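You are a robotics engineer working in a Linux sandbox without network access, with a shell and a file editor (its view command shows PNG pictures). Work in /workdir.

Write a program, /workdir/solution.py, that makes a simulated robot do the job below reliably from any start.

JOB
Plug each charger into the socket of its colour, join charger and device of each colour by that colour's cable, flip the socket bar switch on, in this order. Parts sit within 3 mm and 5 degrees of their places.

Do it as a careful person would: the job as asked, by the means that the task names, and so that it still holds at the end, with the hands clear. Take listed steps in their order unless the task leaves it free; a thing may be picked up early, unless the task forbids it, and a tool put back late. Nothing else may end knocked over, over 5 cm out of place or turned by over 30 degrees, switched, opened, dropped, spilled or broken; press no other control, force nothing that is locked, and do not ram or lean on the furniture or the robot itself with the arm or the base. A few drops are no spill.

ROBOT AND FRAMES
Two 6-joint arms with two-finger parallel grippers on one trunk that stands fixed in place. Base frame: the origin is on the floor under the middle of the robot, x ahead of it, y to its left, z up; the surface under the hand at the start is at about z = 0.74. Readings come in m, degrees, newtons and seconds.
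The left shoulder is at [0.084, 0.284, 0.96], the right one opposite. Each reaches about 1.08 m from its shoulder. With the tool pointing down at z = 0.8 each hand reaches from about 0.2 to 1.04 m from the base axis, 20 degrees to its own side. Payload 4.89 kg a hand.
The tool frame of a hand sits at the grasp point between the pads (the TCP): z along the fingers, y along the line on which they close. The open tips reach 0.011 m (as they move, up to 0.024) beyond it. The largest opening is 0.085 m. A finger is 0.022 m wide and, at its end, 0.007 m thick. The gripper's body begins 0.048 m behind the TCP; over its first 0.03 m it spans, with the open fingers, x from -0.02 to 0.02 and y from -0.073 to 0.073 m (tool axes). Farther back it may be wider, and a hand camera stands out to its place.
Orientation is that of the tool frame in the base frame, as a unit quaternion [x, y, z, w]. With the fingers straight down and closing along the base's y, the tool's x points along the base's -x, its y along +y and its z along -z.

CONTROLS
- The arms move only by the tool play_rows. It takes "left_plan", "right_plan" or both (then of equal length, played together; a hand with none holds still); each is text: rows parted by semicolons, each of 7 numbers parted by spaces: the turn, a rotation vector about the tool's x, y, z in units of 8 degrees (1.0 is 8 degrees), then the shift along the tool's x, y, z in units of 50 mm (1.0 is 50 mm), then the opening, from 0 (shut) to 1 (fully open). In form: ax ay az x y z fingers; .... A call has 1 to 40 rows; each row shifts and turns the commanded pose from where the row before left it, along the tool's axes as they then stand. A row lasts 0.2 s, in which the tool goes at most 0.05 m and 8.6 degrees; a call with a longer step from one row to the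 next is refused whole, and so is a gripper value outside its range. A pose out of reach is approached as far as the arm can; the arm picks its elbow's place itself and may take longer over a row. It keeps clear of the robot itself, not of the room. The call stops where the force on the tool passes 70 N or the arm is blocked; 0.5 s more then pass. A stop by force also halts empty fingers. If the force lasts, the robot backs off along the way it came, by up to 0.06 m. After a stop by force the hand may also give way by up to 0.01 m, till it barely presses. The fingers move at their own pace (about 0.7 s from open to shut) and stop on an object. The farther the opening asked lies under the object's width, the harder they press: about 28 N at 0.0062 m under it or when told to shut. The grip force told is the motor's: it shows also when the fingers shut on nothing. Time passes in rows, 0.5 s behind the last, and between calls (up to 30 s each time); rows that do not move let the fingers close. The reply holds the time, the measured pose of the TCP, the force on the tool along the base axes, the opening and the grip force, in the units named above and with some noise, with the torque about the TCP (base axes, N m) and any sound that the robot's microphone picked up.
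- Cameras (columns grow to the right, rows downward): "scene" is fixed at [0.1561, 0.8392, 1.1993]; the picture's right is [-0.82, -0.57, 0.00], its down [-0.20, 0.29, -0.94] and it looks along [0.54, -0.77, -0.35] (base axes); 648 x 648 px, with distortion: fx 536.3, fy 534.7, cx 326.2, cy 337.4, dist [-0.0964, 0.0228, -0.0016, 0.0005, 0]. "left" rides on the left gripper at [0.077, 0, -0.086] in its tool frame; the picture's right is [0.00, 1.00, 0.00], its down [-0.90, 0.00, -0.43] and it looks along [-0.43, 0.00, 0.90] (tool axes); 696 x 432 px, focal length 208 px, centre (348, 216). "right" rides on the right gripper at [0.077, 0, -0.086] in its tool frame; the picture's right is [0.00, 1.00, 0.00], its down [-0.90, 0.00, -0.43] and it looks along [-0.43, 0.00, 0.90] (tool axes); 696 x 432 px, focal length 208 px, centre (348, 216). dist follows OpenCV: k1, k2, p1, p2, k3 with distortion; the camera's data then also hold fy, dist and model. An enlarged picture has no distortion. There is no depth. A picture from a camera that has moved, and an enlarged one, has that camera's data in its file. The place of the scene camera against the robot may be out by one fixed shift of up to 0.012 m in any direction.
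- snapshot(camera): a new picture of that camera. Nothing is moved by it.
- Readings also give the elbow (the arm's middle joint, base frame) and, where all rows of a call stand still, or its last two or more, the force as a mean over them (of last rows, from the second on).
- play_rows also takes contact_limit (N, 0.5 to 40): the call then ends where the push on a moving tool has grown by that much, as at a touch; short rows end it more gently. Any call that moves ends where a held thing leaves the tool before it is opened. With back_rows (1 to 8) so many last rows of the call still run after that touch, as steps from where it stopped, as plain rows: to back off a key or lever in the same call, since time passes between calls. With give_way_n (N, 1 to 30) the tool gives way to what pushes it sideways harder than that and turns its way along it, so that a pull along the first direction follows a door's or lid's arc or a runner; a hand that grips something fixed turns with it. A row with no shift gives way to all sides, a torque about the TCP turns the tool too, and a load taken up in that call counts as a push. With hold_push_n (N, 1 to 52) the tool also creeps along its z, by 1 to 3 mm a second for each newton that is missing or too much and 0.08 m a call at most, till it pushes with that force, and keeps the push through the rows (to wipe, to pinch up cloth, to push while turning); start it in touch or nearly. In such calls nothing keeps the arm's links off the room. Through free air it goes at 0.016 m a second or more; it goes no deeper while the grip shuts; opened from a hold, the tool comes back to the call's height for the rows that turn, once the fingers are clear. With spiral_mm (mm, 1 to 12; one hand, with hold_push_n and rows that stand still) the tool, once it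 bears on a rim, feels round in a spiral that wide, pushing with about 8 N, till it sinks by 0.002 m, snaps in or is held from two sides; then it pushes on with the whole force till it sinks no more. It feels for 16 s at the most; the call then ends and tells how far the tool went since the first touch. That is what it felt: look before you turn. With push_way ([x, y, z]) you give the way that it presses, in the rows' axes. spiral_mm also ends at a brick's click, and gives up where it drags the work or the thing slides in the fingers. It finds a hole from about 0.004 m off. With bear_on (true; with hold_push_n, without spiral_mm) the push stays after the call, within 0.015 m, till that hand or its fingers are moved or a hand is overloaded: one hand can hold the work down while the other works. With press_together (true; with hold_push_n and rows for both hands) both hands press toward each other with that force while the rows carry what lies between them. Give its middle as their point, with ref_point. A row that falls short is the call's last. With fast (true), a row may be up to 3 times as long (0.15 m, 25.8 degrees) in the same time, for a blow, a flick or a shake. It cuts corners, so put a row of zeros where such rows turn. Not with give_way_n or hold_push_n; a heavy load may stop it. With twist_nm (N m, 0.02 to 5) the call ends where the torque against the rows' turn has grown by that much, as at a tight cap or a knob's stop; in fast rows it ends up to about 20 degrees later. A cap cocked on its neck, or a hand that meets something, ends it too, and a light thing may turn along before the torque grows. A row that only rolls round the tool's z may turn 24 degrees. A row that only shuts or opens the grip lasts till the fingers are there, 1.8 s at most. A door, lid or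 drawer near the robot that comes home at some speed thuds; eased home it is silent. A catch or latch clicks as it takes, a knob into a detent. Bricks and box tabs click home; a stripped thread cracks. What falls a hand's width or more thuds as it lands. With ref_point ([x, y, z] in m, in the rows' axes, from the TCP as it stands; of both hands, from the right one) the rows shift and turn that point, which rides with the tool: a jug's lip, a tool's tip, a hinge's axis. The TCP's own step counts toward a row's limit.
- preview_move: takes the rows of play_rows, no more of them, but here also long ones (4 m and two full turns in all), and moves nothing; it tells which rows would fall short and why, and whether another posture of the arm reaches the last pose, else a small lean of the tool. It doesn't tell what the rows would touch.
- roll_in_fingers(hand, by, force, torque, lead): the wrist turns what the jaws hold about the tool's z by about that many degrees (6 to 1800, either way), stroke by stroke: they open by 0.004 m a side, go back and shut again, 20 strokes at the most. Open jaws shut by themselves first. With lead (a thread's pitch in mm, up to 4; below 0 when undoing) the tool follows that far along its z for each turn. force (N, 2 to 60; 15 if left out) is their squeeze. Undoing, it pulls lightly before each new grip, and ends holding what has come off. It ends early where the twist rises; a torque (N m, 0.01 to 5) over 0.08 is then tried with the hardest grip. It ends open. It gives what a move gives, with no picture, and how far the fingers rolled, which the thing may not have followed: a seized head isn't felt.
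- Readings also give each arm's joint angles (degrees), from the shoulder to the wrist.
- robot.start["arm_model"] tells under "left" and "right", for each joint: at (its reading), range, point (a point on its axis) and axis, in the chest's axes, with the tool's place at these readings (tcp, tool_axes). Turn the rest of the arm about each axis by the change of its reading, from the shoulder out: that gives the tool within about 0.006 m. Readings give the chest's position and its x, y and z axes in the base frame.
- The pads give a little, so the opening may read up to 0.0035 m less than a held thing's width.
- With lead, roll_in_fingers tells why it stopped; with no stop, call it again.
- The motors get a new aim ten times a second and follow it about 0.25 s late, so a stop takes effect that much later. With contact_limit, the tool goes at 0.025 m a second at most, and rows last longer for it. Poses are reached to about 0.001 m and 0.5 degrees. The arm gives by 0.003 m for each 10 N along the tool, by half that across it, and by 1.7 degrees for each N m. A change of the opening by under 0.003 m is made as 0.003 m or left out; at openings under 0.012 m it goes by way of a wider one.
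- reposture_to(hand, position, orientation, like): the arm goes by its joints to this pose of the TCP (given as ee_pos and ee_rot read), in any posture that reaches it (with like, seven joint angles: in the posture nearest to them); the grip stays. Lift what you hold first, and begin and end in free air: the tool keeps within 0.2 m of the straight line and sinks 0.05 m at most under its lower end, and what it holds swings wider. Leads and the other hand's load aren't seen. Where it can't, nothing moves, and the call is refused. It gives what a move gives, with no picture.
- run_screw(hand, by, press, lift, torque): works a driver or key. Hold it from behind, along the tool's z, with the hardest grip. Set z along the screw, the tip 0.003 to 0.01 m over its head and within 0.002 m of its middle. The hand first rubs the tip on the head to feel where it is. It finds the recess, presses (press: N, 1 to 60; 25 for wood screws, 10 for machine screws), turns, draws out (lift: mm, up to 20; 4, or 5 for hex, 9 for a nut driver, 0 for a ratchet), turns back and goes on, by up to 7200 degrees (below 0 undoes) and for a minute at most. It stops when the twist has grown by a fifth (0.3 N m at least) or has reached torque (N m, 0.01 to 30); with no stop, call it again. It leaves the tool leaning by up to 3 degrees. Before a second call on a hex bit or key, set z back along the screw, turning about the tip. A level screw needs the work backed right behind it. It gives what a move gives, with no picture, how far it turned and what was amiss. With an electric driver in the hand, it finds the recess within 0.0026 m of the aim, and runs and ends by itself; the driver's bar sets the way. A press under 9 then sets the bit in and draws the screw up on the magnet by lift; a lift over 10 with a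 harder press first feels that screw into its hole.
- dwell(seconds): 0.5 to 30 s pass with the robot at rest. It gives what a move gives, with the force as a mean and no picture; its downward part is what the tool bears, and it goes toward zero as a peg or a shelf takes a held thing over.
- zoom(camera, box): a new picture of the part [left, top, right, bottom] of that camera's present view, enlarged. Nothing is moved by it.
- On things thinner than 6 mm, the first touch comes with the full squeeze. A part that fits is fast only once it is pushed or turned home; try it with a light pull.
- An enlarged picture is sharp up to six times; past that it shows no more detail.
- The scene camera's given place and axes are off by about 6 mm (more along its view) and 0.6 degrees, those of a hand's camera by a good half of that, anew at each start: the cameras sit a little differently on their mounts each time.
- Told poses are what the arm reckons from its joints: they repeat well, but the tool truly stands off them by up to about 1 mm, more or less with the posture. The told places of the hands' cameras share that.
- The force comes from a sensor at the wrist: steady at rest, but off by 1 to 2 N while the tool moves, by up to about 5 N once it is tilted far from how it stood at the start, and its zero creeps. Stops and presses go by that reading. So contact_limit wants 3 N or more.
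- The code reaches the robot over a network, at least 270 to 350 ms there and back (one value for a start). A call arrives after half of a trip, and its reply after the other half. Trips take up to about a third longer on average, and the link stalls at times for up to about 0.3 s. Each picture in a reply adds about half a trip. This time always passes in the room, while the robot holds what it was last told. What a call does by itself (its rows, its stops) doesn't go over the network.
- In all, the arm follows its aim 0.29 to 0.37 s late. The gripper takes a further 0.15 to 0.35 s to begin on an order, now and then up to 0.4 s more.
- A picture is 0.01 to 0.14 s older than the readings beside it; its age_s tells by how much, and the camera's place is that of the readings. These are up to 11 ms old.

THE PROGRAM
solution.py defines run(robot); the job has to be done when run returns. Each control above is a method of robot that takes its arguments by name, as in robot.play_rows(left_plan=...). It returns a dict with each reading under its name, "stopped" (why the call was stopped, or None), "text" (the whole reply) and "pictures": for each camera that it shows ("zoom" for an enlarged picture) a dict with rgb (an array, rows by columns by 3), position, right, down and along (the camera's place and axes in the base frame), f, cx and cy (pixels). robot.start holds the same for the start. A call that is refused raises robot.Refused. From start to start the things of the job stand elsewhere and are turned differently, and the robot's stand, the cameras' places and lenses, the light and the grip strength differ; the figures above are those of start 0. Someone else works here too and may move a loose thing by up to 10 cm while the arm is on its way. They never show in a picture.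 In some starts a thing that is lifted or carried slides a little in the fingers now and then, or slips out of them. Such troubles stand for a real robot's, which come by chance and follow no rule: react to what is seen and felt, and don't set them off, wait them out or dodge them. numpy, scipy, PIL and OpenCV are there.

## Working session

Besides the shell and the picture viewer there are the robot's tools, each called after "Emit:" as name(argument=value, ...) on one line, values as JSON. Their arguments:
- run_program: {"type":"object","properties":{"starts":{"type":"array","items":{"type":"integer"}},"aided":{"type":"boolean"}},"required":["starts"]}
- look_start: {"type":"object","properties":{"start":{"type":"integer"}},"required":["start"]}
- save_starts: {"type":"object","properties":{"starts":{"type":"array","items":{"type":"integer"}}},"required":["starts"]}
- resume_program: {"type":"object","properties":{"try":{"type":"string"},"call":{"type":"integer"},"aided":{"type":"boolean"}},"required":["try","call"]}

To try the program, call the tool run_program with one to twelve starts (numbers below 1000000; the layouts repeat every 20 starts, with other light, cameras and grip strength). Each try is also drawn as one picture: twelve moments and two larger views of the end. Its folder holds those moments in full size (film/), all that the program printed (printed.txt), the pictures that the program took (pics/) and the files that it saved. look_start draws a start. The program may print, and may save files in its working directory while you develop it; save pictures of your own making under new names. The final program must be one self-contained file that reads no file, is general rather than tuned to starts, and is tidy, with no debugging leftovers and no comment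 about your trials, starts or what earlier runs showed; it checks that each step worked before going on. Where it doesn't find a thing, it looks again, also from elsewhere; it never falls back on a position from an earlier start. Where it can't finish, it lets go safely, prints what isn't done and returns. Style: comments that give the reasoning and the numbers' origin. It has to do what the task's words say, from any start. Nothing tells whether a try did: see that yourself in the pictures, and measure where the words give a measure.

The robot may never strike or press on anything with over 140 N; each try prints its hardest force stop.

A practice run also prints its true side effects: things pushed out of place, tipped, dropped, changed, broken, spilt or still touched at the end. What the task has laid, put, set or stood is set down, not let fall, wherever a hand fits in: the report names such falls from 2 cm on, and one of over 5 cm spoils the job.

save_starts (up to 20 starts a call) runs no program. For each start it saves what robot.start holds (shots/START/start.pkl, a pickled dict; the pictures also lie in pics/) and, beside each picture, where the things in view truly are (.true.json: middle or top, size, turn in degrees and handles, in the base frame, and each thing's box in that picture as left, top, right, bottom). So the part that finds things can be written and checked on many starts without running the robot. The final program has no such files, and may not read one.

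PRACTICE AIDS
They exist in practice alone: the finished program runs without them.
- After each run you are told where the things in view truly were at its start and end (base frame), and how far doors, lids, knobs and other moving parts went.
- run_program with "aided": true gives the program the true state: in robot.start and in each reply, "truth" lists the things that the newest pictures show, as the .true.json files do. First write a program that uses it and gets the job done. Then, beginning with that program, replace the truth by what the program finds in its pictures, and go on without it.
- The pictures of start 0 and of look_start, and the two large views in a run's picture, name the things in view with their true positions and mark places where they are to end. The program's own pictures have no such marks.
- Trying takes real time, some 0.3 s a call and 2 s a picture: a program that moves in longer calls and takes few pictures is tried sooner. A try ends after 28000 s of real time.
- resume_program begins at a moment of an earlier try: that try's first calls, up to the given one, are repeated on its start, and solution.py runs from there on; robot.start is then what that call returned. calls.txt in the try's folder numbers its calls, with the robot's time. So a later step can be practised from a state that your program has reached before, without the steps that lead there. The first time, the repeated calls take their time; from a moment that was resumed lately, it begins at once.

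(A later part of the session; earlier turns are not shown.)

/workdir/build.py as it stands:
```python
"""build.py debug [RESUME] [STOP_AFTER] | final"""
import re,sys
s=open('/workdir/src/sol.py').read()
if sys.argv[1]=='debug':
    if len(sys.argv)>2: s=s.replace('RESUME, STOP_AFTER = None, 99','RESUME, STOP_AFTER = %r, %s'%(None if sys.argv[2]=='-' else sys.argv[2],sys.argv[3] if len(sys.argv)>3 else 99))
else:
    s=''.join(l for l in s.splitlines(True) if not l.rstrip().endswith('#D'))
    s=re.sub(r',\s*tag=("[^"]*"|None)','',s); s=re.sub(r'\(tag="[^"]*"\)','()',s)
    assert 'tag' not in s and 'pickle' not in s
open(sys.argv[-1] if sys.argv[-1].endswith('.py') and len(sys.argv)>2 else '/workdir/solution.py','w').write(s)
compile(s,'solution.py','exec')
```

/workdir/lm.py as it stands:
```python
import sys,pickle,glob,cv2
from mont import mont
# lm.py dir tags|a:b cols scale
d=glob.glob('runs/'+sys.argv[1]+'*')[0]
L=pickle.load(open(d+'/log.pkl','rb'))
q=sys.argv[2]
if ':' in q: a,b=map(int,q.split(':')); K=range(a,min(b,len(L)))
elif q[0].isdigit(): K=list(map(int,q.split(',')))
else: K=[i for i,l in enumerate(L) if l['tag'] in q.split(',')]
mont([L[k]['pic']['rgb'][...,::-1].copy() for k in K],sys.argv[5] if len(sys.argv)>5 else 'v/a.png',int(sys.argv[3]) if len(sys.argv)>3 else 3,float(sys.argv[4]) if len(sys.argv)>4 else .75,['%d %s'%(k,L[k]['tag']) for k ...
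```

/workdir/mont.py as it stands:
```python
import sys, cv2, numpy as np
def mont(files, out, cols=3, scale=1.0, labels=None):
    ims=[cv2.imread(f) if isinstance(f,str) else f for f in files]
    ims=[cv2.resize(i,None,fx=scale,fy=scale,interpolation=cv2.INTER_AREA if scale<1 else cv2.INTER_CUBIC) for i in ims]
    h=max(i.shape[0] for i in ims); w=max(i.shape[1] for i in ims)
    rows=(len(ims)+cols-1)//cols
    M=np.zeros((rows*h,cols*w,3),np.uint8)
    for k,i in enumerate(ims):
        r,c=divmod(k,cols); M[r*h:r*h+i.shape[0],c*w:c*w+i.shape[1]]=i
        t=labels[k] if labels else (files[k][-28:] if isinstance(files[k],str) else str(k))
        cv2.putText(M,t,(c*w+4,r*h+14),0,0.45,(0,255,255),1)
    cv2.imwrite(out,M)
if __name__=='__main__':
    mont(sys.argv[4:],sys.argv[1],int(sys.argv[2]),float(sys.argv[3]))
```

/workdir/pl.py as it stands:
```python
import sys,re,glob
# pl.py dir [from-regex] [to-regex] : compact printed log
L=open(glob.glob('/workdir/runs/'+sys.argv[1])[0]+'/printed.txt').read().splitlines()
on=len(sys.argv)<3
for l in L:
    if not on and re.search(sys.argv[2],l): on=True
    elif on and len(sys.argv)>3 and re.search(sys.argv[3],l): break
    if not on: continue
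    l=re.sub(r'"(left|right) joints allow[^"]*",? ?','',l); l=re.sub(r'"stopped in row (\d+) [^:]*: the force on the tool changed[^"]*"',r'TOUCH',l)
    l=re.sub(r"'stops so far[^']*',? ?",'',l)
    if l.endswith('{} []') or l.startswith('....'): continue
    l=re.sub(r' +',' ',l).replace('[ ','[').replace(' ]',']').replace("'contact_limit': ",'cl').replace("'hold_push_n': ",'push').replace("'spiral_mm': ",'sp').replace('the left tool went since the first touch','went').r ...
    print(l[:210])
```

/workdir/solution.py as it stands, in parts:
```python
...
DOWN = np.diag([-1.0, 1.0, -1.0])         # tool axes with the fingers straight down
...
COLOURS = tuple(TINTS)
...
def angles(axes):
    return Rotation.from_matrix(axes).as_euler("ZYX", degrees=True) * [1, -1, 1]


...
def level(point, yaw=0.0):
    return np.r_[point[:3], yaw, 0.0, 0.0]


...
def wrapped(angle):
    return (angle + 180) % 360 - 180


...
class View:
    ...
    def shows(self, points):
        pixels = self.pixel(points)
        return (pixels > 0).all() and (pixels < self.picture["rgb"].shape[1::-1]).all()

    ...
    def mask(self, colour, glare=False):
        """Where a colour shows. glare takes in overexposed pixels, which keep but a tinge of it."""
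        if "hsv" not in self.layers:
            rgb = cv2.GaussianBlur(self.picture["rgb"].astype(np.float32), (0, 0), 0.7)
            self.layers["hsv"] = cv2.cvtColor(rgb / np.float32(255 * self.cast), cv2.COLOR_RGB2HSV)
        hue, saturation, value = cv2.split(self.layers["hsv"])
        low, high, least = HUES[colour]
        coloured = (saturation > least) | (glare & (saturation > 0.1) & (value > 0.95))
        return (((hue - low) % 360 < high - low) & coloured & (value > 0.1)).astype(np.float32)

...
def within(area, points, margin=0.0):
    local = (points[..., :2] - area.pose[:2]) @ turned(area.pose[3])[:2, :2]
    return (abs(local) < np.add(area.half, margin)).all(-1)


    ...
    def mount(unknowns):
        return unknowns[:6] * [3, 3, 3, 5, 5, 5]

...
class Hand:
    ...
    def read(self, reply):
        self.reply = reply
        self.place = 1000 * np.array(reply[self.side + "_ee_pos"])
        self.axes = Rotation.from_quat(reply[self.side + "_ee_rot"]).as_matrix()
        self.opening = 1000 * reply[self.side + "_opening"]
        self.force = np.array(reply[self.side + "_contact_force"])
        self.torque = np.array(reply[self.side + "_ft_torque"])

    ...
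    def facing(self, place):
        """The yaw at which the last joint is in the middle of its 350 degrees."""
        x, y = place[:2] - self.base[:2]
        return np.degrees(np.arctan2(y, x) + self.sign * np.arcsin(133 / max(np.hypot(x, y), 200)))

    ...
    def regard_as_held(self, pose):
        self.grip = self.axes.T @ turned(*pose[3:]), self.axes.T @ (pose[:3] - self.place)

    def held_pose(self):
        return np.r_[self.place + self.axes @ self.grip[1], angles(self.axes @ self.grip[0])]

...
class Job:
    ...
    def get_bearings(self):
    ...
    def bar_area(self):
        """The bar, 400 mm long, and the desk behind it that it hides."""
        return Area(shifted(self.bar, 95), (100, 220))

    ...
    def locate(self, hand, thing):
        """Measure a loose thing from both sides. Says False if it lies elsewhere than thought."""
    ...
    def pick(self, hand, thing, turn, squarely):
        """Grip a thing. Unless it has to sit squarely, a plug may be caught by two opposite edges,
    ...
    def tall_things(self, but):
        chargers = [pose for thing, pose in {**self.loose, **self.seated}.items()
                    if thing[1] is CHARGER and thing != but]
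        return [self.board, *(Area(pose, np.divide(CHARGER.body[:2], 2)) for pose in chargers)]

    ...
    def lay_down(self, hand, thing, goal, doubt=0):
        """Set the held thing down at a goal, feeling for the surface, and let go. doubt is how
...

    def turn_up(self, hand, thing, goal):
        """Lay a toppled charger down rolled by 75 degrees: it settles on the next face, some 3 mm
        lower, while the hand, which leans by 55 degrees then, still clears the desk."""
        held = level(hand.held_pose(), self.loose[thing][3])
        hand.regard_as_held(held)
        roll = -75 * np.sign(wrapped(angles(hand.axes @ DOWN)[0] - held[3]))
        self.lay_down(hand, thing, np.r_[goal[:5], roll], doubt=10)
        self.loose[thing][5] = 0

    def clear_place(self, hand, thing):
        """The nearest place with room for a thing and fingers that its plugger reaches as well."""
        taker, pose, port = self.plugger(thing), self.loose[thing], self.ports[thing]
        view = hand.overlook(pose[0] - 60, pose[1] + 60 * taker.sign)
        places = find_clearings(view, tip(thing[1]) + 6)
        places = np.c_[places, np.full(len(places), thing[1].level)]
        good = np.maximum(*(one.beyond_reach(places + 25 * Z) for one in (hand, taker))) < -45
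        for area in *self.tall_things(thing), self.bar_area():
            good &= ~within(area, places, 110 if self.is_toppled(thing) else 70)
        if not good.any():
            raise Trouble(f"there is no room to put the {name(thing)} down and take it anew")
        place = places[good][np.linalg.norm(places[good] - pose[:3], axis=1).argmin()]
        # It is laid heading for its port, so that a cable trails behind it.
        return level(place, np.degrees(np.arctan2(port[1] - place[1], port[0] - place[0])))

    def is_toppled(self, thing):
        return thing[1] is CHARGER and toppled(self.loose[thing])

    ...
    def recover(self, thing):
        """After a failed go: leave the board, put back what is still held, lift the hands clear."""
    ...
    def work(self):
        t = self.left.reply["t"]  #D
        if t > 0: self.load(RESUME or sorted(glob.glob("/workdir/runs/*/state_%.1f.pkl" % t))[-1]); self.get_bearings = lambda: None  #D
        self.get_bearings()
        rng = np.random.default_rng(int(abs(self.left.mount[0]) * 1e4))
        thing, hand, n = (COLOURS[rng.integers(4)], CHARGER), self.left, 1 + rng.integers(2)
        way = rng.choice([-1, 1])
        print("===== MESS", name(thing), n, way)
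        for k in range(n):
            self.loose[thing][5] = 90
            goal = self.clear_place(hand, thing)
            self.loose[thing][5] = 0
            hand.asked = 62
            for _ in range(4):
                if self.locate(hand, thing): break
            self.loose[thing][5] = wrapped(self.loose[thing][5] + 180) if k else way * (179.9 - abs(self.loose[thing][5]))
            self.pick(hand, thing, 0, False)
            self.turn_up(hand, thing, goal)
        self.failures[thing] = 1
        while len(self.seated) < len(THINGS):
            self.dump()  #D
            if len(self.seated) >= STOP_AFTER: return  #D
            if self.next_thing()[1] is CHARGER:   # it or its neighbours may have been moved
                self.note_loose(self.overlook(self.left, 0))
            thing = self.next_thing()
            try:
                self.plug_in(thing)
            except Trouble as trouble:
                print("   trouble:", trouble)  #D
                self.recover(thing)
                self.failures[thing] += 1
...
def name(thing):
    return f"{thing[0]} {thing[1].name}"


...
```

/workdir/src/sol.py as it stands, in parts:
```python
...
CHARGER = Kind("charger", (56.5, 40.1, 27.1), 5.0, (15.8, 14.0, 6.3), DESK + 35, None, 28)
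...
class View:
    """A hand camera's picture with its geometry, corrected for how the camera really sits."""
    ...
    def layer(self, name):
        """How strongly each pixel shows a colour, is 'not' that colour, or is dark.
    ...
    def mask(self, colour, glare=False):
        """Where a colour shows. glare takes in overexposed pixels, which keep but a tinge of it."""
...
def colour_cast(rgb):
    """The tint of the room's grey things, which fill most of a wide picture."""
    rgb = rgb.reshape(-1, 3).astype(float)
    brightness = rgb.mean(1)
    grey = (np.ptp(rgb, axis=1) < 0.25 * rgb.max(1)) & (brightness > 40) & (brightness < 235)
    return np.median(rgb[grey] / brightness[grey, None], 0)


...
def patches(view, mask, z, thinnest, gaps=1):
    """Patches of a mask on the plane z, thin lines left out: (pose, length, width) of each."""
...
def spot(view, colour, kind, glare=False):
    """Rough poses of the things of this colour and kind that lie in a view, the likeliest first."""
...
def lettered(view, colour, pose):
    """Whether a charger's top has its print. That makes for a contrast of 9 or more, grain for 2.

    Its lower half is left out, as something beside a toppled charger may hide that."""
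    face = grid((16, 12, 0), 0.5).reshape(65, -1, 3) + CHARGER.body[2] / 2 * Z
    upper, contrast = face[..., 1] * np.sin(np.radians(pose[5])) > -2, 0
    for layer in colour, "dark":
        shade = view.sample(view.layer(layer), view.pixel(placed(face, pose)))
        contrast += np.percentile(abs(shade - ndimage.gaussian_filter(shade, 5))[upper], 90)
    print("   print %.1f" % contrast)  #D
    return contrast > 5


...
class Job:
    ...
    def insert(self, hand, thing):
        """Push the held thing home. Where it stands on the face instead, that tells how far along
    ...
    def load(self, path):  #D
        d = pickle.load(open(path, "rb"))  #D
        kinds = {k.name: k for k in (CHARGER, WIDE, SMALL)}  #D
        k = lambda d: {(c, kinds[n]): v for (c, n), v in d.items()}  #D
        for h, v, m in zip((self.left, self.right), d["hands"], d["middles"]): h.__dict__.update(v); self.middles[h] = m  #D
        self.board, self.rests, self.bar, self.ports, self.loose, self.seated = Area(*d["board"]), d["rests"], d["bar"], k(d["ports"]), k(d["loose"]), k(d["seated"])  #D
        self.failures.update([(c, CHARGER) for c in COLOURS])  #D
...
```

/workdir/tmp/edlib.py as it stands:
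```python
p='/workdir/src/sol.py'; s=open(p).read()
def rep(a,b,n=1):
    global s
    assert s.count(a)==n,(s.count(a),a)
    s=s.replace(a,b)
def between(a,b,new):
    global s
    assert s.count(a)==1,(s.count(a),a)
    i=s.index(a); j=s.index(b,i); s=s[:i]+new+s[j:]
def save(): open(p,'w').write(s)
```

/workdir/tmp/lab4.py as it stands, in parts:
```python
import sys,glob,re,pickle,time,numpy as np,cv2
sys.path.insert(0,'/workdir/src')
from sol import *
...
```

```bash
cd /workdir && grep -h "out of reach\|stopped in row.*blocked" runs/031_*/printed.txt | cut -c1-260; python3 pl.py 031_start105 "===== purple charger 1" "charger 2" | cut -c1-220 | tail -8; python3 pl.py 031_start47 "===== yellow charger 1" "charger 2" | cut -c1-220 | tail -6;  python3 lm.py 031_start87 33,45,46,47,59,60,61,66,84,85,86,87 4 0.6
```

```text
   l t 305.0 [368.1 149.6 829.3] [117.5 -37.4   0.5] F [ 0.2  0.9 -0.2] o 56.1 {} ["left hand out of reach, approached as far as the arm can: row 16 (row 16: the arm would meet the robot's body; short by 0.002 m and 4.0 degrees)"]
   l t 306.1 [368.2 149.7 829.1] [117.4 -37.3   0.4] F [ 0.1  0.7 -0.5] o 56.1 {'contact_limit': 5} ["left hand out of reach, approached as far as the arm can: row 1 (row 1: the arm would meet the robot's body; short by 0.005 m and 3.0 degrees)"]
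   l t 118.2 [767.9 498.1 848.9] [ 35.4 -51.5  -0.1] F [ 1.  -2.2  0.3] o 56.1 {} ['left hand out of reach, approached as far as the arm can: row 24 (row 24: joint 3 at its end (1 is at the shoulder); short by 0.003 m and 4.0 degrees)']
   l t 120.2 [767.  498.6 830.6] [ 34.9 -52.4  -0.8] F [ 0.8 -1.8  0.2] o 56.1 {'contact_limit': 5} ['left hand out of reach, approached as far as the arm can: row 5 (row 5: joint 3 at its end (1 is at the shoulder); short by 0.005 m and 1.0 degrees)']
   l t 171.1 [653.3 521.5 835.2] [-151.8   20.1   -0.7] F [ 0.3 -0.5  0.1] o 56.1 {} ['left hand out of reach, approached as far as the arm can: row 7 (row 7: joint 6 at its end (1 is at the shoulder); short by 0.009 m and 2.0 degrees)']
   l t 174.3 [635.  511.4 807.5] [-152.7  -48.1    0.9] F [-1.  -0.6 -2.6] o 56.1 {'contact_limit': 5} ['left hand out of reach, approached as far as the arm can: row 11 (row 11: joint 6 at its end (1 is at the shoulder); short by 0.004 m and 7.0 degrees)']
 l t 298.6 [404.9 203.8 785.1] [110.8 19.9 -0.] F [0. -1. -0.8] o 69.3 {cl8} []
 closed 56.099999999999994 [404.6 203.9 786.] [110.8 20.1 0.2]
 carry [400.9 213.3 375. 136.] 809.55
 l t 305.0 [368.1 149.6 829.3] [117.5 -37.4 0.5] F [0.2 0.9 -0.2] o 56.1 {} ["left hand out of reach, approached as far as the arm can: row 16 (row 16: the arm would meet the robot's body; short by 0.002 m and 
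 missed left [364.4 156.7 826.2] [3.7 -7.1 3.1]
 l t 306.1 [368.2 149.7 829.1] [117.4 -37.3 0.4] F [0.1 0.7 -0.5] o 56.1 {cl5} ["left hand out of reach, approached as far as the arm can: row 1 (row 1: the arm would meet the robot's body; short by 0.005 m and
 trouble: the left hand did not get where it was sent
loose rw[563 143 748 90] yw[564 -227 748 89] pw[480 -227 748 90] rs[603 142 748 90] ys[604 -227 748 90] gs[518 143 748 90] ps[520 -227 748 90] pc[376 134 806 27] gw[479 143 749 90]
 l t 327.1 [520.6 449.2 779.3] [-132.1 20.1 -0.1] F [1.1 -0.6 0.4] o 68.9 {cl8} []
 closed 56.099999999999994 [520.6 449.2 779.1] [-132.2 20.1 -0.1]
 carry [514.9 443. 572. 499.] 809.55
 l t 332.2 [573.3 500.6 832.3] [-142.7 2.9 -0.3] F [0.8 -0.1 0.6] o 31.9 {} ['stopped in row 10 (left hand): the held thing left the tool; the commanded pose is now the measured one']
 trouble: it slipped out of the fingers
loose rw[615 142 748 91] yw[614 -227 748 89] pw[530 -227 748 90] rs[655 143 748 90] ys[654 -228 748 90] gs[570 143 748 90] ps[570 -228 748 90] yc[515 443 755 -42] gw[530 143 748 91]
```

View /workdir/v/a.png

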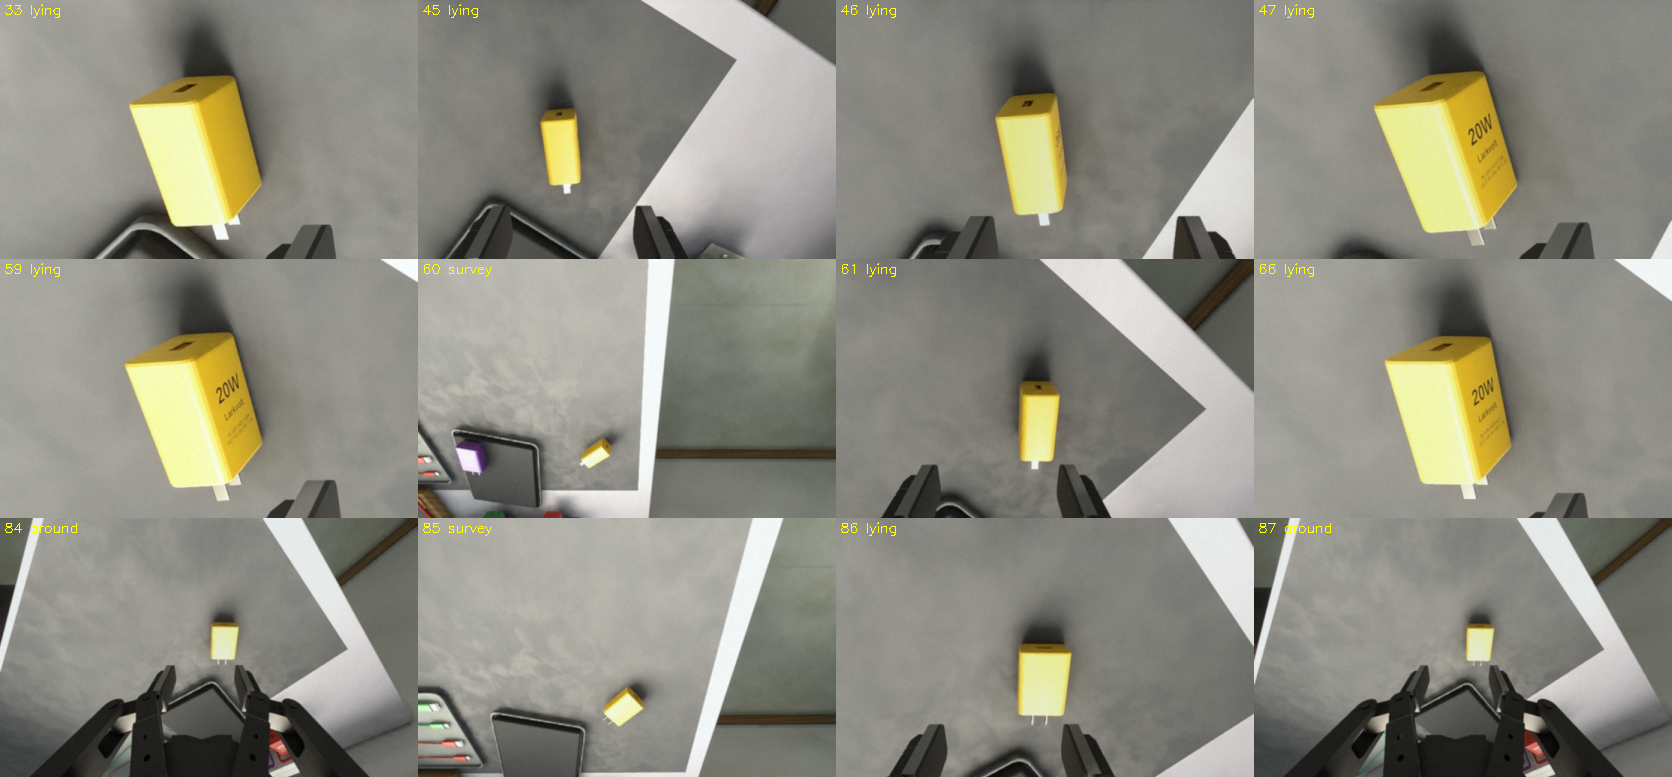

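```bash
cd /workdir && cat > tmp/sp.py <<'EOF'
import sys,pickle,numpy as np,cv2
sys.path.insert(0,'/workdir/src'); sys.path.insert(0,'/workdir')
import sol
from sol import *
from mont import mont
def V(l): return View(l['pic'],l['offset'],l['mount'],l['cast'])
L=pickle.load(open('/workdir/runs/031_start87/log.pkl','rb'))
sol.DEBUG_FIND=True
ims=[]
for k in (61,83,86,89):
    v=V(L[k])
    for g in (False,True):
        print(k,g,L[k]['tag'],[(np.rint(p[:4]),round(a),round(b)) for p,a,b in patches(v,v.mask('yellow',g),CHARGER.level,15,11)], spot(v,'yellow',CHARGER,g))
    ims+= [v.picture['rgb'][...,::-1].copy(), cv2.cvtColor((v.mask('yellow',True)*255).astype(np.uint8),cv2.COLOR_GRAY2BGR), cv2.cvtColor(np.clip(v.layer('yellow')*2,0,255).astype(np.uint8),cv2.COLOR_GRAY2BGR)]
mont(ims,'/workdir/v/a.png',3,0.55,['']*12)
EOF
python3 tmp/sp.py
```

```text
61 False lying [(array([577., 553., 775., 127.]), 38, 30)] []
61 True lying [(array([577., 553., 775., 127.]), 38, 30)] []
83 False lying [] []
83 True lying [(array([533., 493., 775., 135.]), 31, 22)] []
86 False lying [] []
86 True lying [] []
89 False lying [] []
   thing yellow [527.8 488.1 755.9 132.    0.    0. ] 60.547630310058594 40.604347229003906 0.94 [0, 23]
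89 True lying [(array([521., 491., 775., 131.]), 61, 41)] [array([527.8, 488.1, 755.9, -48. ,   0. ,   0. ])]
```

View /workdir/v/a.png

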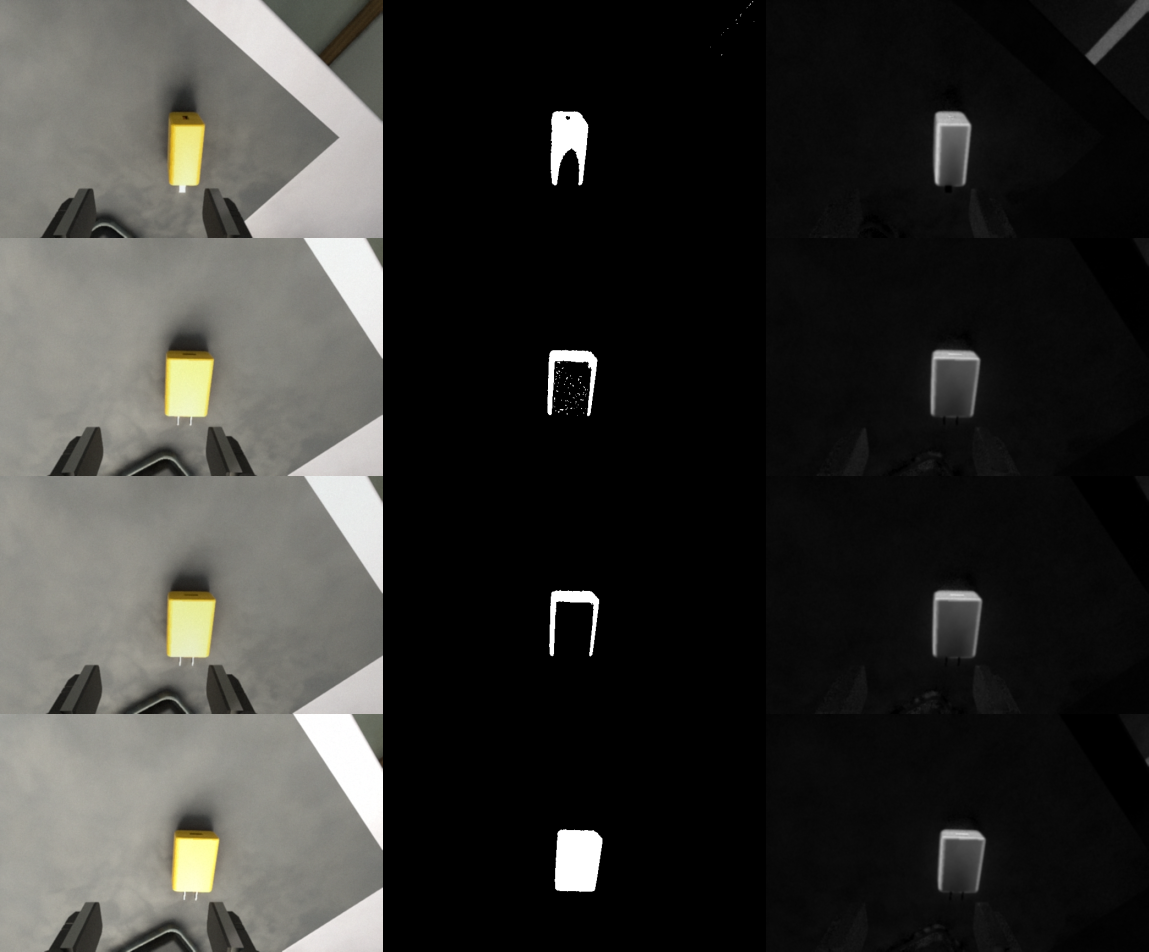

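```bash
cd /workdir && python3 - <<'EOF'
import sys,pickle,numpy as np,cv2
sys.path.insert(0,'/workdir/src')
from sol import *
np.set_printoptions(precision=2)
def V(l): return View(l['pic'],l['offset'],l['mount'],l['cast'])
L=pickle.load(open('/workdir/runs/031_start87/log.pkl','rb'))
for k,(u,w) in ((61,(335,315)),(83,(342,285)),(86,(346,290)),(89,(355,290)),(84,(378,215))):
    v=V(L[k]); v.mask('yellow'); print(k,v.cast,v.picture['rgb'][w-3:w+3,u-3:u+3].mean((0,1)),v.layers['hsv'][w-3:w+3,u-3:u+3].mean((0,1)),np.percentile(v.picture['rgb'].reshape(-1,3),99.9,axis=0), colour_cast(v.picture['rgb']))
EOF
```

```text
61 [1.01 1.02 0.97] [238.97 240.86 172.61] [59.02  0.25  0.93] [242. 243. 228.] [1.02 1.01 0.96]
83 [1.01 1.02 0.97] [240.5  245.11 181.28] [61.81  0.22  0.94] [245. 248. 245.] [1.02 1.01 0.96]
86 [1.01 1.02 0.97] [232.53 236.53 181.36] [61.69  0.19  0.91] [236. 240. 237.] [1.02 1.01 0.97]
89 [1.01 1.02 0.97] [254.36 254.5  198.22] [56.35  0.19  0.99] [255. 255. 255.] [1.02 1.01 0.97]
84 [1.01 1.02 0.97] [230.64 235.56 196.42] [64.47  0.12  0.9 ] [234. 238. 237.] [1.02 1.01 0.97]
```

```bash
cd /workdir/tmp && cat > ed47.py <<'EOF'
from edlib import *
rep('''        """Where a colour shows. glare takes in overexposed pixels, which keep but a tinge of it."""
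''','''        """Where a colour shows. glare takes in overexposed pixels, which keep but a tinge of it
        and, with the camera's gain, may read a tenth under white."""
''')
rep("(value > 0.95)","(value > 0.86)")
between('''    def turn_up(self, hand, thing, goal):''','''    def clear_place(''','''    def turn_up(self, hand, thing, goal):
        """Lay a toppled charger down rolled by 75 degrees: it settles on the next face, some 3 mm
        lower, while the hand, which leans by 55 degrees then, still clears the desk."""
        lay = self.loose[thing]
        hand.regard_as_held(level(hand.held_pose(), lay[3]))
        side = np.sign(wrapped(angles(hand.axes @ DOWN)[0] - lay[3]))
        # Heading away from the shoulder, it has the hand lean across the arm, which costs no reach.
        # Taken from the wrong side, it is only laid that way, to be rolled the next time.
        goal = np.r_[goal[:3], hand.facing(goal), 0, -75 * side * (side * lay[5] > 0)]
        self.lay_down(hand, thing, goal, doubt=10)
        self.loose[thing][5] = 0

''')
rep('''        for area in *self.tall_things(thing), self.bar_area():
            good &= ~within(area, places, 110 if self.is_toppled(thing) else 70)
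''','''        leans = self.is_toppled(thing)    # a leaning hand needs more room, also from the trunk
        good &= np.hypot(*places.T[:2]) > 480 * leans
        for area in *self.tall_things(thing), self.bar_area():
            good &= ~within(area, places, 110 if leans else 70)
''')
save()
EOF
python3 ed47.py; cd ..; cat > tmp/mess.py <<'EOF'
s=open('/workdir/solution.py').read()
hook='''        self.get_bearings()
        rng = np.random.default_rng(int(abs(self.left.mount[0]) * 1e4))
        thing, hand, n = (COLOURS[rng.integers(4)], CHARGER), self.left, 1 + rng.integers(2)
        way = rng.choice([-1, 1])
        print("===== MESS", name(thing), n, way)
        try:
          for k in range(n):
            self.loose[thing][5] = 90
            goal = self.clear_place(hand, thing)
            self.loose[thing][5] = 0
            hand.asked = 62
            for _ in range(4):
                if self.locate(hand, thing): break
            self.loose[thing][5] = wrapped(self.loose[thing][5] + 180) if k else way * (179.9 - abs(self.loose[thing][5]))
            self.pick(hand, thing, 0, False)
            self.turn_up(hand, thing, goal)
        except Trouble as t:
            print("   trouble:", t); self.recover(thing)
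        self.failures[thing] = 1
'''
assert s.count('        self.get_bearings()\n')==1
s=s.replace('        self.get_bearings()\n',hook)
open('/workdir/solution.py','w').write(s)
EOF
python3 build.py debug - 4 && python3 tmp/mess.py
```

```text
(no output)
```

Emit:
run_program(starts=[87,74,105,118,42,65])

```text
start 87: the program ran to its end; ended at 408 s after 183 calls; force stops 0; side effects: none; picture: runs/032_start87/film.png
truly, at the start (base frame, m): red charger middle [0.708, 0.341, 0.775], turned 167.0 degrees; green charger middle [0.69, 0.263, 0.775], turned 167.0 degrees; yellow charger middle [0.615, 0.362, 0.775], turned 167.0 degrees; purple charger middle [0.597, 0.284, 0.775], turned 167.0 degrees; red cable middle [0.634, -0.02, 0.746]; red wide plug middle [0.614, 0.144, 0.748], turned 91.0 degrees; red small plug middle [0.654, 0.143, 0.748], turned 88.0 degrees; green cable middle [0.55, -0.02, 0.746]; green wide plug middle [0.53, 0.144, 0.748], turned 91.0 degrees; green small plug middle [0.57, 0.143, 0.748], turned 87.0 degrees; yellow cable middle [0.634, -0.39, 0.746]; yellow wide plug middle [0.614, -0.226, 0.748], turned 91.0 degrees; yellow small plug middle [0.654, -0.227, 0.748], turned 89.0 degrees; purple cable middle [0.55, -0.39, 0.746]; purple wide plug middle [0.53, -0.226, 0.748], turned 91.0 degrees; purple small plug middle [0.57, -0.227, 0.748], turned 89.0 degrees
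truly, at the end (base frame, m): red charger middle [0.795, 0.412, 0.782], turned -77.0 degrees; green charger middle [0.794, 0.26, 0.781], turned 3.0 degrees; yellow charger middle [0.795, 0.184, 0.782], turned -69.0 degrees; purple charger middle [0.795, 0.336, 0.782], turned 2.0 degrees; red cable middle [0.634, -0.02, 0.746]; red wide plug middle [0.614, 0.144, 0.748], turned 91.0 degrees; red small plug middle [0.654, 0.143, 0.748], turned 88.0 degrees; green cable middle [0.55, -0.02, 0.746]; green wide plug middle [0.53, 0.144, 0.748], turned 91.0 degrees; green small plug middle [0.57, 0.143, 0.748], turned 87.0 degrees; yellow cable middle [0.634, -0.39, 0.746]; yellow wide plug middle [0.614, -0.226, 0.748], turned 91.0 degrees; yellow small plug middle [0.654, -0.227, 0.748], turned 89.0 degrees; purple cable middle [0.55, -0.39, 0.746]; purple wide plug middle [0.53, -0.226, 0.748], turned 91.0 degrees; purple small plug middle [0.57, -0.227, 0.748], turned 89.0 degrees
_n': 28} ['heard: snap']
   tip p [16.6  0.7 -1.1] 29 True [ 0.3 -2.   0.1]
   missed left [ 330.  420. 1010.] [-0.5  1.3 -5. ]
END False 4 407.5 {'purple charger': 1} 
................................................................................................................................................................................................................................................................................................................................................................................................................................................................................................................................................................................................................................................................................................................................................................................................................................................................................................................................................................................................................................................................................................................................................................................................................................................................................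..........................................................................................................................................................................................................................................................................................................................................................................................................................................................................................................................................................................................................................................................................................................................................................................................................................................................................................................................................................................................................................................................................................................................................

start 74: the program ran to its end; ended at 388 s after 181 calls; force stops 0; side effects: none; picture: runs/032_start74/film.png
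truly, at the start (base frame, m): red charger middle [0.776, 0.351, 0.775], turned 171.0 degrees; green charger middle [0.764, 0.272, 0.775], turned 171.0 degrees; yellow charger middle [0.682, 0.366, 0.775], turned 171.0 degrees; purple charger middle [0.67, 0.286, 0.775], turned 171.0 degrees; red cable middle [0.734, -0.02, 0.746]; red wide plug middle [0.714, 0.144, 0.748], turned 91.0 degrees; red small plug middle [0.754, 0.143, 0.748], turned 88.0 degrees; green cable middle [0.65, -0.02, 0.746]; green wide plug middle [0.63, 0.144, 0.748], turned 91.0 degrees; green small plug middle [0.67, 0.143, 0.748], turned 87.0 degrees; yellow cable middle [0.734, -0.39, 0.746]; yellow wide plug middle [0.714, -0.226, 0.748], turned 91.0 degrees; yellow small plug middle [0.754, -0.227, 0.748], turned 89.0 degrees; purple cable middle [0.65, -0.39, 0.746]; purple wide plug middle [0.63, -0.226, 0.748], turned 91.0 degrees; purple small plug middle [0.67, -0.227, 0.748], turned 89.0 degrees
truly, at the end (base frame, m): red charger middle [0.895, 0.412, 0.782], turned 88.0 degrees; green charger middle [0.895, 0.26, 0.782], turned 132.0 degrees; yellow charger middle [0.895, 0.184, 0.782], turned -81.0 degrees; purple charger middle [0.895, 0.336, 0.782], turned -80.0 degrees; red cable middle [0.734, -0.02, 0.746]; red wide plug middle [0.714, 0.144, 0.748], turned 91.0 degrees; red small plug middle [0.754, 0.143, 0.748], turned 88.0 degrees; green cable middle [0.65, -0.02, 0.746]; green wide plug middle [0.63, 0.144, 0.748], turned 91.0 degrees; green small plug middle [0.67, 0.143, 0.748], turned 87.0 degrees; yellow cable middle [0.734, -0.39, 0.746]; yellow wide plug middle [0.714, -0.226, 0.748], turned 91.0 degrees; yellow small plug middle [0.754, -0.227, 0.748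], turned 89.0 degrees; purple cable middle [0.65, -0.39, 0.746]; purple wide plug middle [0.63, -0.226, 0.748], turned 91.0 degrees; purple small plug middle [0.67, -0.227, 0.748], turned 89.0 degrees
_n': 28} ['heard: snap']
   tip p [15.1  0.6  0.8] 28 True [-0.3 -1.7 -3. ]
   missed left [ 330.  420. 1010.] [-1.2  1.1 -7.4]
END False 4 387.8 {'yellow charger': 1} 
.............................................................................................................................................................................................................................................................................................................................................................................................................................................................................................................................................................................................................................................................................................................................................................................................................................................................................................................................................................................................................................................................................................................................................................................................................................................................................................................................................................................................................................................................................................................................................................................................................................................................................................................................................................................................................................................................................................................................................................................................................................................................................................................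.............................................................................................................................................................................................................................................................................................................

start 105: the program ran to its end; ended at 455 s after 213 calls; force stops 0; side effects: none; picture: runs/032_start105/film.png
truly, at the start (base frame, m): red charger middle [0.607, 0.35, 0.775], turned -180.0 degrees; green charger middle [0.607, 0.27, 0.775], turned -180.0 degrees; yellow charger middle [0.512, 0.35, 0.775], turned -180.0 degrees; purple charger middle [0.512, 0.27, 0.775], turned 180.0 degrees; red cable middle [0.584, -0.02, 0.746]; red wide plug middle [0.564, 0.144, 0.748], turned 91.0 degrees; red small plug middle [0.604, 0.143, 0.748], turned 88.0 degrees; green cable middle [0.5, -0.02, 0.746]; green wide plug middle [0.48, 0.144, 0.748], turned 91.0 degrees; green small plug middle [0.52, 0.143, 0.748], turned 87.0 degrees; yellow cable middle [0.584, -0.39, 0.746]; yellow wide plug middle [0.564, -0.226, 0.748], turned 91.0 degrees; yellow small plug middle [0.604, -0.227, 0.748], turned 89.0 degrees; purple cable middle [0.5, -0.39, 0.746]; purple wide plug middle [0.48, -0.226, 0.748], turned 91.0 degrees; purple small plug middle [0.52, -0.227, 0.748], turned 89.0 degrees
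truly, at the end (base frame, m): red charger middle [0.745, 0.412, 0.782], turned 86.0 degrees; green charger middle [0.745, 0.26, 0.781], turned -54.0 degrees; yellow charger middle [0.744, 0.184, 0.781], turned -16.0 degrees; purple charger middle [0.745, 0.336, 0.781], turned 12.0 degrees; red cable middle [0.584, -0.02, 0.746]; red wide plug middle [0.564, 0.144, 0.748], turned 91.0 degrees; red small plug middle [0.604, 0.143, 0.748], turned 88.0 degrees; green cable middle [0.5, -0.02, 0.746]; green wide plug middle [0.48, 0.144, 0.748], turned 91.0 degrees; green small plug middle [0.52, 0.143, 0.748], turned 87.0 degrees; yellow cable middle [0.584, -0.39, 0.746]; yellow wide plug middle [0.564, -0.226, 0.748], turned 91.0 degrees; yellow small plug middle [0.604, -0.227, 0.748], turned 89.0 degrees; purple cable middle [0.5, -0.39, 0.746]; purple wide plug middle [0.48, -0.226, 0.748], turned 91.0 degrees; purple small plug middle [0.52, -0.227, 0.748], turned 89.0 degrees
h_n': 28} ['heard: snap']
   tip p [16.8  0.2 -0.7] 26 True [-0.7 -2.   0.1]
   missed left [ 330.  420. 1010.] [-0.7  0.9 -4.7]
END False 4 454.5 {'green charger': 1} 
................................................................................................................................................................................................................................................................................................................................................................................................................................................................................................................................................................................................................................................................................................................................................................................................................................................................................................................................................................................................................................................................................................................................................................................................................................................................................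..........................................................................................................................................................................................................................................................................................................................................................................................................................................................................................................................................................................................................................................................................................................................................................................................................................................................................................................................................................................................................................................................................................................................................

start 118: the program ran to its end; ended at 505 s after 230 calls; force stops 0; side effects: none; picture: runs/032_start118/film.png
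truly, at the start (base frame, m): red charger middle [0.829, 0.291, 0.775], turned 171.0 degrees; green charger middle [0.817, 0.212, 0.775], turned 171.0 degrees; yellow charger middle [0.735, 0.306, 0.775], turned 171.0 degrees; purple charger middle [0.723, 0.227, 0.775], turned 171.0 degrees; red cable middle [0.734, -0.07, 0.746]; red wide plug middle [0.714, 0.094, 0.748], turned 91.0 degrees; red small plug middle [0.754, 0.093, 0.748], turned 88.0 degrees; green cable middle [0.65, -0.07, 0.746]; green wide plug middle [0.63, 0.094, 0.748], turned 91.0 degrees; green small plug middle [0.67, 0.093, 0.748], turned 87.0 degrees; yellow cable middle [0.734, -0.44, 0.746]; yellow wide plug middle [0.714, -0.276, 0.748], turned 91.0 degrees; yellow small plug middle [0.754, -0.277, 0.748], turned 89.0 degrees; purple cable middle [0.65, -0.44, 0.746]; purple wide plug middle [0.63, -0.276, 0.748], turned 91.0 degrees; purple small plug middle [0.67, -0.277, 0.748], turned 89.0 degrees
truly, at the end (base frame, m): red charger middle [0.895, 0.362, 0.782], turned 69.0 degrees; green charger middle [0.895, 0.21, 0.782], turned 25.0 degrees; yellow charger middle [0.895, 0.134, 0.782], turned 61.0 degrees; purple charger middle [0.895, 0.286, 0.782], turned -51.0 degrees; red cable middle [0.734, -0.07, 0.746]; red wide plug middle [0.714, 0.094, 0.748], turned 91.0 degrees; red small plug middle [0.754, 0.093, 0.748], turned 88.0 degrees; green cable middle [0.65, -0.07, 0.746]; green wide plug middle [0.63, 0.094, 0.748], turned 91.0 degrees; green small plug middle [0.67, 0.093, 0.748], turned 87.0 degrees; yellow cable middle [0.734, -0.44, 0.746]; yellow wide plug middle [0.714, -0.276, 0.748], turned 91.0 degrees; yellow small plug middle [0.754, -0.277, 0.748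], turned 89.0 degrees; purple cable middle [0.65, -0.44, 0.746]; purple wide plug middle [0.63, -0.276, 0.748], turned 91.0 degrees; purple small plug middle [0.67, -0.277, 0.748], turned 89.0 degrees
ush_n': 28} ['heard: snap']
   tip p [17.4  0.1 -1.7] 27 True [-0.1 -1.5  0.3]
   missed left [ 330.  420. 1010.] [-1.   1.1 -5.7]
END False 4 505.2 {'red charger': 2} 
.............................................................................................................................................................................................................................................................................................................................................................................................................................................................................................................................................................................................................................................................................................................................................................................................................................................................................................................................................................................................................................................................................................................................................................................................................................................................................................................................................................................................................................................................................................................................................................................................................................................................................................................................................................................................................................................................................................................................................................................................................................................................................................................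.............................................................................................................................................................................................................................................................................................................

start 42: the program ran to its end; ended at 371 s after 180 calls; force stops 0; side effects: none; picture: runs/032_start42/film.png
truly, at the start (base frame, m): red charger middle [0.752, 0.306, 0.775], turned -179.0 degrees; green charger middle [0.754, 0.226, 0.775], turned -179.0 degrees; yellow charger middle [0.657, 0.303, 0.775], turned -179.0 degrees; purple charger middle [0.659, 0.223, 0.775], turned -179.0 degrees; red cable middle [0.684, -0.07, 0.746]; red wide plug middle [0.664, 0.094, 0.748], turned 91.0 degrees; red small plug middle [0.704, 0.093, 0.748], turned 88.0 degrees; green cable middle [0.6, -0.07, 0.746]; green wide plug middle [0.58, 0.094, 0.748], turned 91.0 degrees; green small plug middle [0.62, 0.093, 0.748], turned 87.0 degrees; yellow cable middle [0.684, -0.44, 0.746]; yellow wide plug middle [0.664, -0.276, 0.748], turned 91.0 degrees; yellow small plug middle [0.704, -0.277, 0.748], turned 89.0 degrees; purple cable middle [0.6, -0.44, 0.746]; purple wide plug middle [0.58, -0.276, 0.748], turned 91.0 degrees; purple small plug middle [0.62, -0.277, 0.748], turned 89.0 degrees
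truly, at the end (base frame, m): red charger middle [0.845, 0.362, 0.782], turned -65.0 degrees; green charger middle [0.845, 0.21, 0.782], turned -87.0 degrees; yellow charger middle [0.845, 0.134, 0.782], turned -6.0 degrees; purple charger middle [0.845, 0.286, 0.782], turned 67.0 degrees; red cable middle [0.684, -0.07, 0.746]; red wide plug middle [0.664, 0.094, 0.748], turned 91.0 degrees; red small plug middle [0.704, 0.093, 0.748], turned 88.0 degrees; green cable middle [0.6, -0.07, 0.746]; green wide plug middle [0.58, 0.094, 0.748], turned 91.0 degrees; green small plug middle [0.62, 0.093, 0.748], turned 87.0 degrees; yellow cable middle [0.684, -0.44, 0.746]; yellow wide plug middle [0.664, -0.276, 0.748], turned 91.0 degrees; yellow small plug middle [0.704, -0.277, 0.748], turned 89.0 degrees; purple cable middle [0.6, -0.44, 0.746]; purple wide plug middle [0.58, -0.276, 0.748], turned 91.0 degrees; purple small plug middle [0.62, -0.277, 0.748], turned 89.0 degrees
ush_n': 28} ['heard: snap']
   tip p [16.8 -0.1 -0.7] 27 True [-0.1 -0.7 -0. ]
   missed left [ 330.  420. 1010.] [-0.2  0.3 -4.3]
END False 4 371.1 {'red charger': 1} 
................................................................................................................................................................................................................................................................................................................................................................................................................................................................................................................................................................................................................................................................................................................................................................................................................................................................................................................................................................................................................................................................................................................................................................................................................................................................................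..........................................................................................................................................................................................................................................................................................................................................................................................................................................................................................................................................................................................................................................................................................................................................................................................................................................................................................................................................................................................................................................................................................................................................

start 65: the program ran to its end; ended at 444 s after 213 calls; force stops 0; side effects: none; picture: runs/032_start65/film.png
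truly, at the start (base frame, m): red charger middle [0.607, 0.35, 0.775], turned -180.0 degrees; green charger middle [0.607, 0.27, 0.775], turned -180.0 degrees; yellow charger middle [0.512, 0.35, 0.775], turned -180.0 degrees; purple charger middle [0.512, 0.27, 0.775], turned 180.0 degrees; red cable middle [0.584, -0.02, 0.746]; red wide plug middle [0.564, 0.144, 0.748], turned 91.0 degrees; red small plug middle [0.604, 0.143, 0.748], turned 88.0 degrees; green cable middle [0.5, -0.02, 0.746]; green wide plug middle [0.48, 0.144, 0.748], turned 91.0 degrees; green small plug middle [0.52, 0.143, 0.748], turned 87.0 degrees; yellow cable middle [0.584, -0.39, 0.746]; yellow wide plug middle [0.564, -0.226, 0.748], turned 91.0 degrees; yellow small plug middle [0.604, -0.227, 0.748], turned 89.0 degrees; purple cable middle [0.5, -0.39, 0.746]; purple wide plug middle [0.48, -0.226, 0.748], turned 91.0 degrees; purple small plug middle [0.52, -0.227, 0.748], turned 89.0 degrees
truly, at the end (base frame, m): red charger middle [0.745, 0.412, 0.782], turned -113.0 degrees; green charger middle [0.745, 0.26, 0.782], turned -77.0 degrees; yellow charger middle [0.745, 0.184, 0.782], turned 88.0 degrees; purple charger middle [0.745, 0.336, 0.782], turned -96.0 degrees; red cable middle [0.584, -0.02, 0.746]; red wide plug middle [0.564, 0.144, 0.748], turned 91.0 degrees; red small plug middle [0.604, 0.143, 0.748], turned 88.0 degrees; green cable middle [0.5, -0.02, 0.746]; green wide plug middle [0.48, 0.144, 0.748], turned 91.0 degrees; green small plug middle [0.52, 0.143, 0.748], turned 87.0 degrees; yellow cable middle [0.584, -0.39, 0.746]; yellow wide plug middle [0.564, -0.226, 0.748], turned 91.0 degrees; yellow small plug middle [0.604, -0.227, 0.748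], turned 89.0 degrees; purple cable middle [0.5, -0.39, 0.746]; purple wide plug middle [0.48, -0.226, 0.748], turned 91.0 degrees; purple small plug middle [0.52, -0.227, 0.748], turned 89.0 degrees
ush_n': 28} ['heard: snap']
   tip p [15.8 -0.1  0.3] 28 True [-0.  -1.3  0.8]
   missed left [ 330.  420. 1010.] [-0.6  0.8 -3.7]
END False 4 443.6 {'red charger': 1} 
..............................................................................................................................................................................................................................................................................................................................................................................................................................................................................................................................................................................................................................................................................................................................................................................................................................................................................................................................................................................................................................................................................................................................................................................................................................................................................................................................................................................................................................................................................................................................................................................................................................................................................................................................................................................................................................................................................................................................................................................................................................................................................................................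............................................................................................................................................................................................................................................................................................................
```

```bash
cd /workdir; grep -h "out of reach" runs/032_*/printed.txt | cut -c1-240; for s in 87 74 105 118 42 65; do echo "#### $s"; python3 pl.py 032_start$s "MESS" | grep -E "MESS|print|trouble|closed|elsewhere|not there|charger [12]" | cut -c1-70 | sed 's/\[.*//' | tr '\n' '|'; echo; done; grep -c MESS solution.py; grep -c MESS src/sol.py
```

```text
#### 87
===== MESS purple charger 1 -1| closed 56.099999999999994 | closed 40.0 | closed 40.0 | elsewhere yellow charger | closed 40.0 |===== purple charger 1 left t 301.1| print 2.5| print 2.5| closed 56.099999999999994 | print 19.2| closed 40.0 |
#### 74
===== MESS yellow charger 1 1| closed 56.099999999999994 | closed 40.0 | closed 40.0 | closed 40.0 |===== yellow charger 1 left t 280.1| print 15.6| print 16.8| closed 56.099999999999994 | print 13.4| closed 40.0 |
#### 105
===== MESS green charger 2 -1| closed 56.099999999999994 | print 2.9| closed 56.099999999999994 | closed 39.9 |===== green charger 1 left t 215.0| print 1.5| print 1.5| print 1.6| print 1.6| closed 56.099999999999994 | print 39.1| print 37.1| closed 56.099999999999994 | print 33.4| closed 39.9 | closed 39.9 | closed 39.9 |
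#### 118
===== MESS red charger 2 -1| closed 55.9 | print 4.8| closed 55.9 | closed 40.0 |===== red charger 1 left t 231.6| print 2.6| print 2.6| print 2.5| print 2.4| closed 0.0 | trouble: the fingers closed to 0.0 mm on the red charger| closed 40.0 | closed 40.0 |===== red charger 2 left t 364.7| print 2.5| print 2.5| print 2.4| print 2.5| closed 55.9 | print 58.3| print 57.9| closed 55.9 | print 49.2| closed 40.0 |
#### 42
===== MESS red charger 1 1| closed 56.0 | closed 40.0 |===== red charger 1 left t 183.1| print 60.3| print 59.0| closed 56.0 | print 57.3| closed 40.0 | closed 40.0 | closed 40.0 |
#### 65
===== MESS red charger 2 -1| closed 56.0 | print 2.3| closed 56.0 | closed 40.0 |===== red charger 1 left t 207.6| print 1.3| print 1.5| print 1.4| print 1.5| closed 56.0 | print 2.3| print 2.4| closed 56.0 | print 49.8| closed 40.0 | closed 40.0 | closed 40.0 |
1
0
```

```bash
cd /workdir/tmp && cat > ed48.py <<'EOF'
from edlib import *
rep("That makes for a contrast of 9 or more, grain for 2.","That gives a contrast of 11 or more, grain up to 5.")
rep("return contrast > 5","return contrast > 7")
save()
EOF
python3 ed48.py; cd ..; cp src/sol.py src/sol_032.py; python3 build.py final; wc -l solution.py; awk 'length>105{print FILENAME": "FNR": "length}' solution.py; awk 'length>100' solution.py | wc -l; python3 -m pyflakes solution.py 2>&1 | head; python3 -m pycodestyle --max-line-length=110 solution.py 2>&1 | head -5; grep -n "print(\|#D\|DEBUG\|LOG\|open(\|pickle\|glob" solution.py; grep -niE "start [0-9]|trial|run [0-9]|earlier|seen in|practice" solution.py | grep -v "trial\b.*=\|(trial\|trial\[" | head -20
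```

```text
1423 solution.py
solution.py: 485: 107
solution.py: 768: 107
solution.py: 1005: 106
solution.py: 1302: 108
solution.py: 1328: 106
35
python3.13: No module named pyflakes
python3.13: No module named pycodestyle
1420:        print(f"Stopped: {trouble}. Not done: {', '.join(undone + ['switch'])}.")
333:            axes, middle = turned(*(start + trial * leeway)[3:]), (start + trial * leeway)[:3]
```

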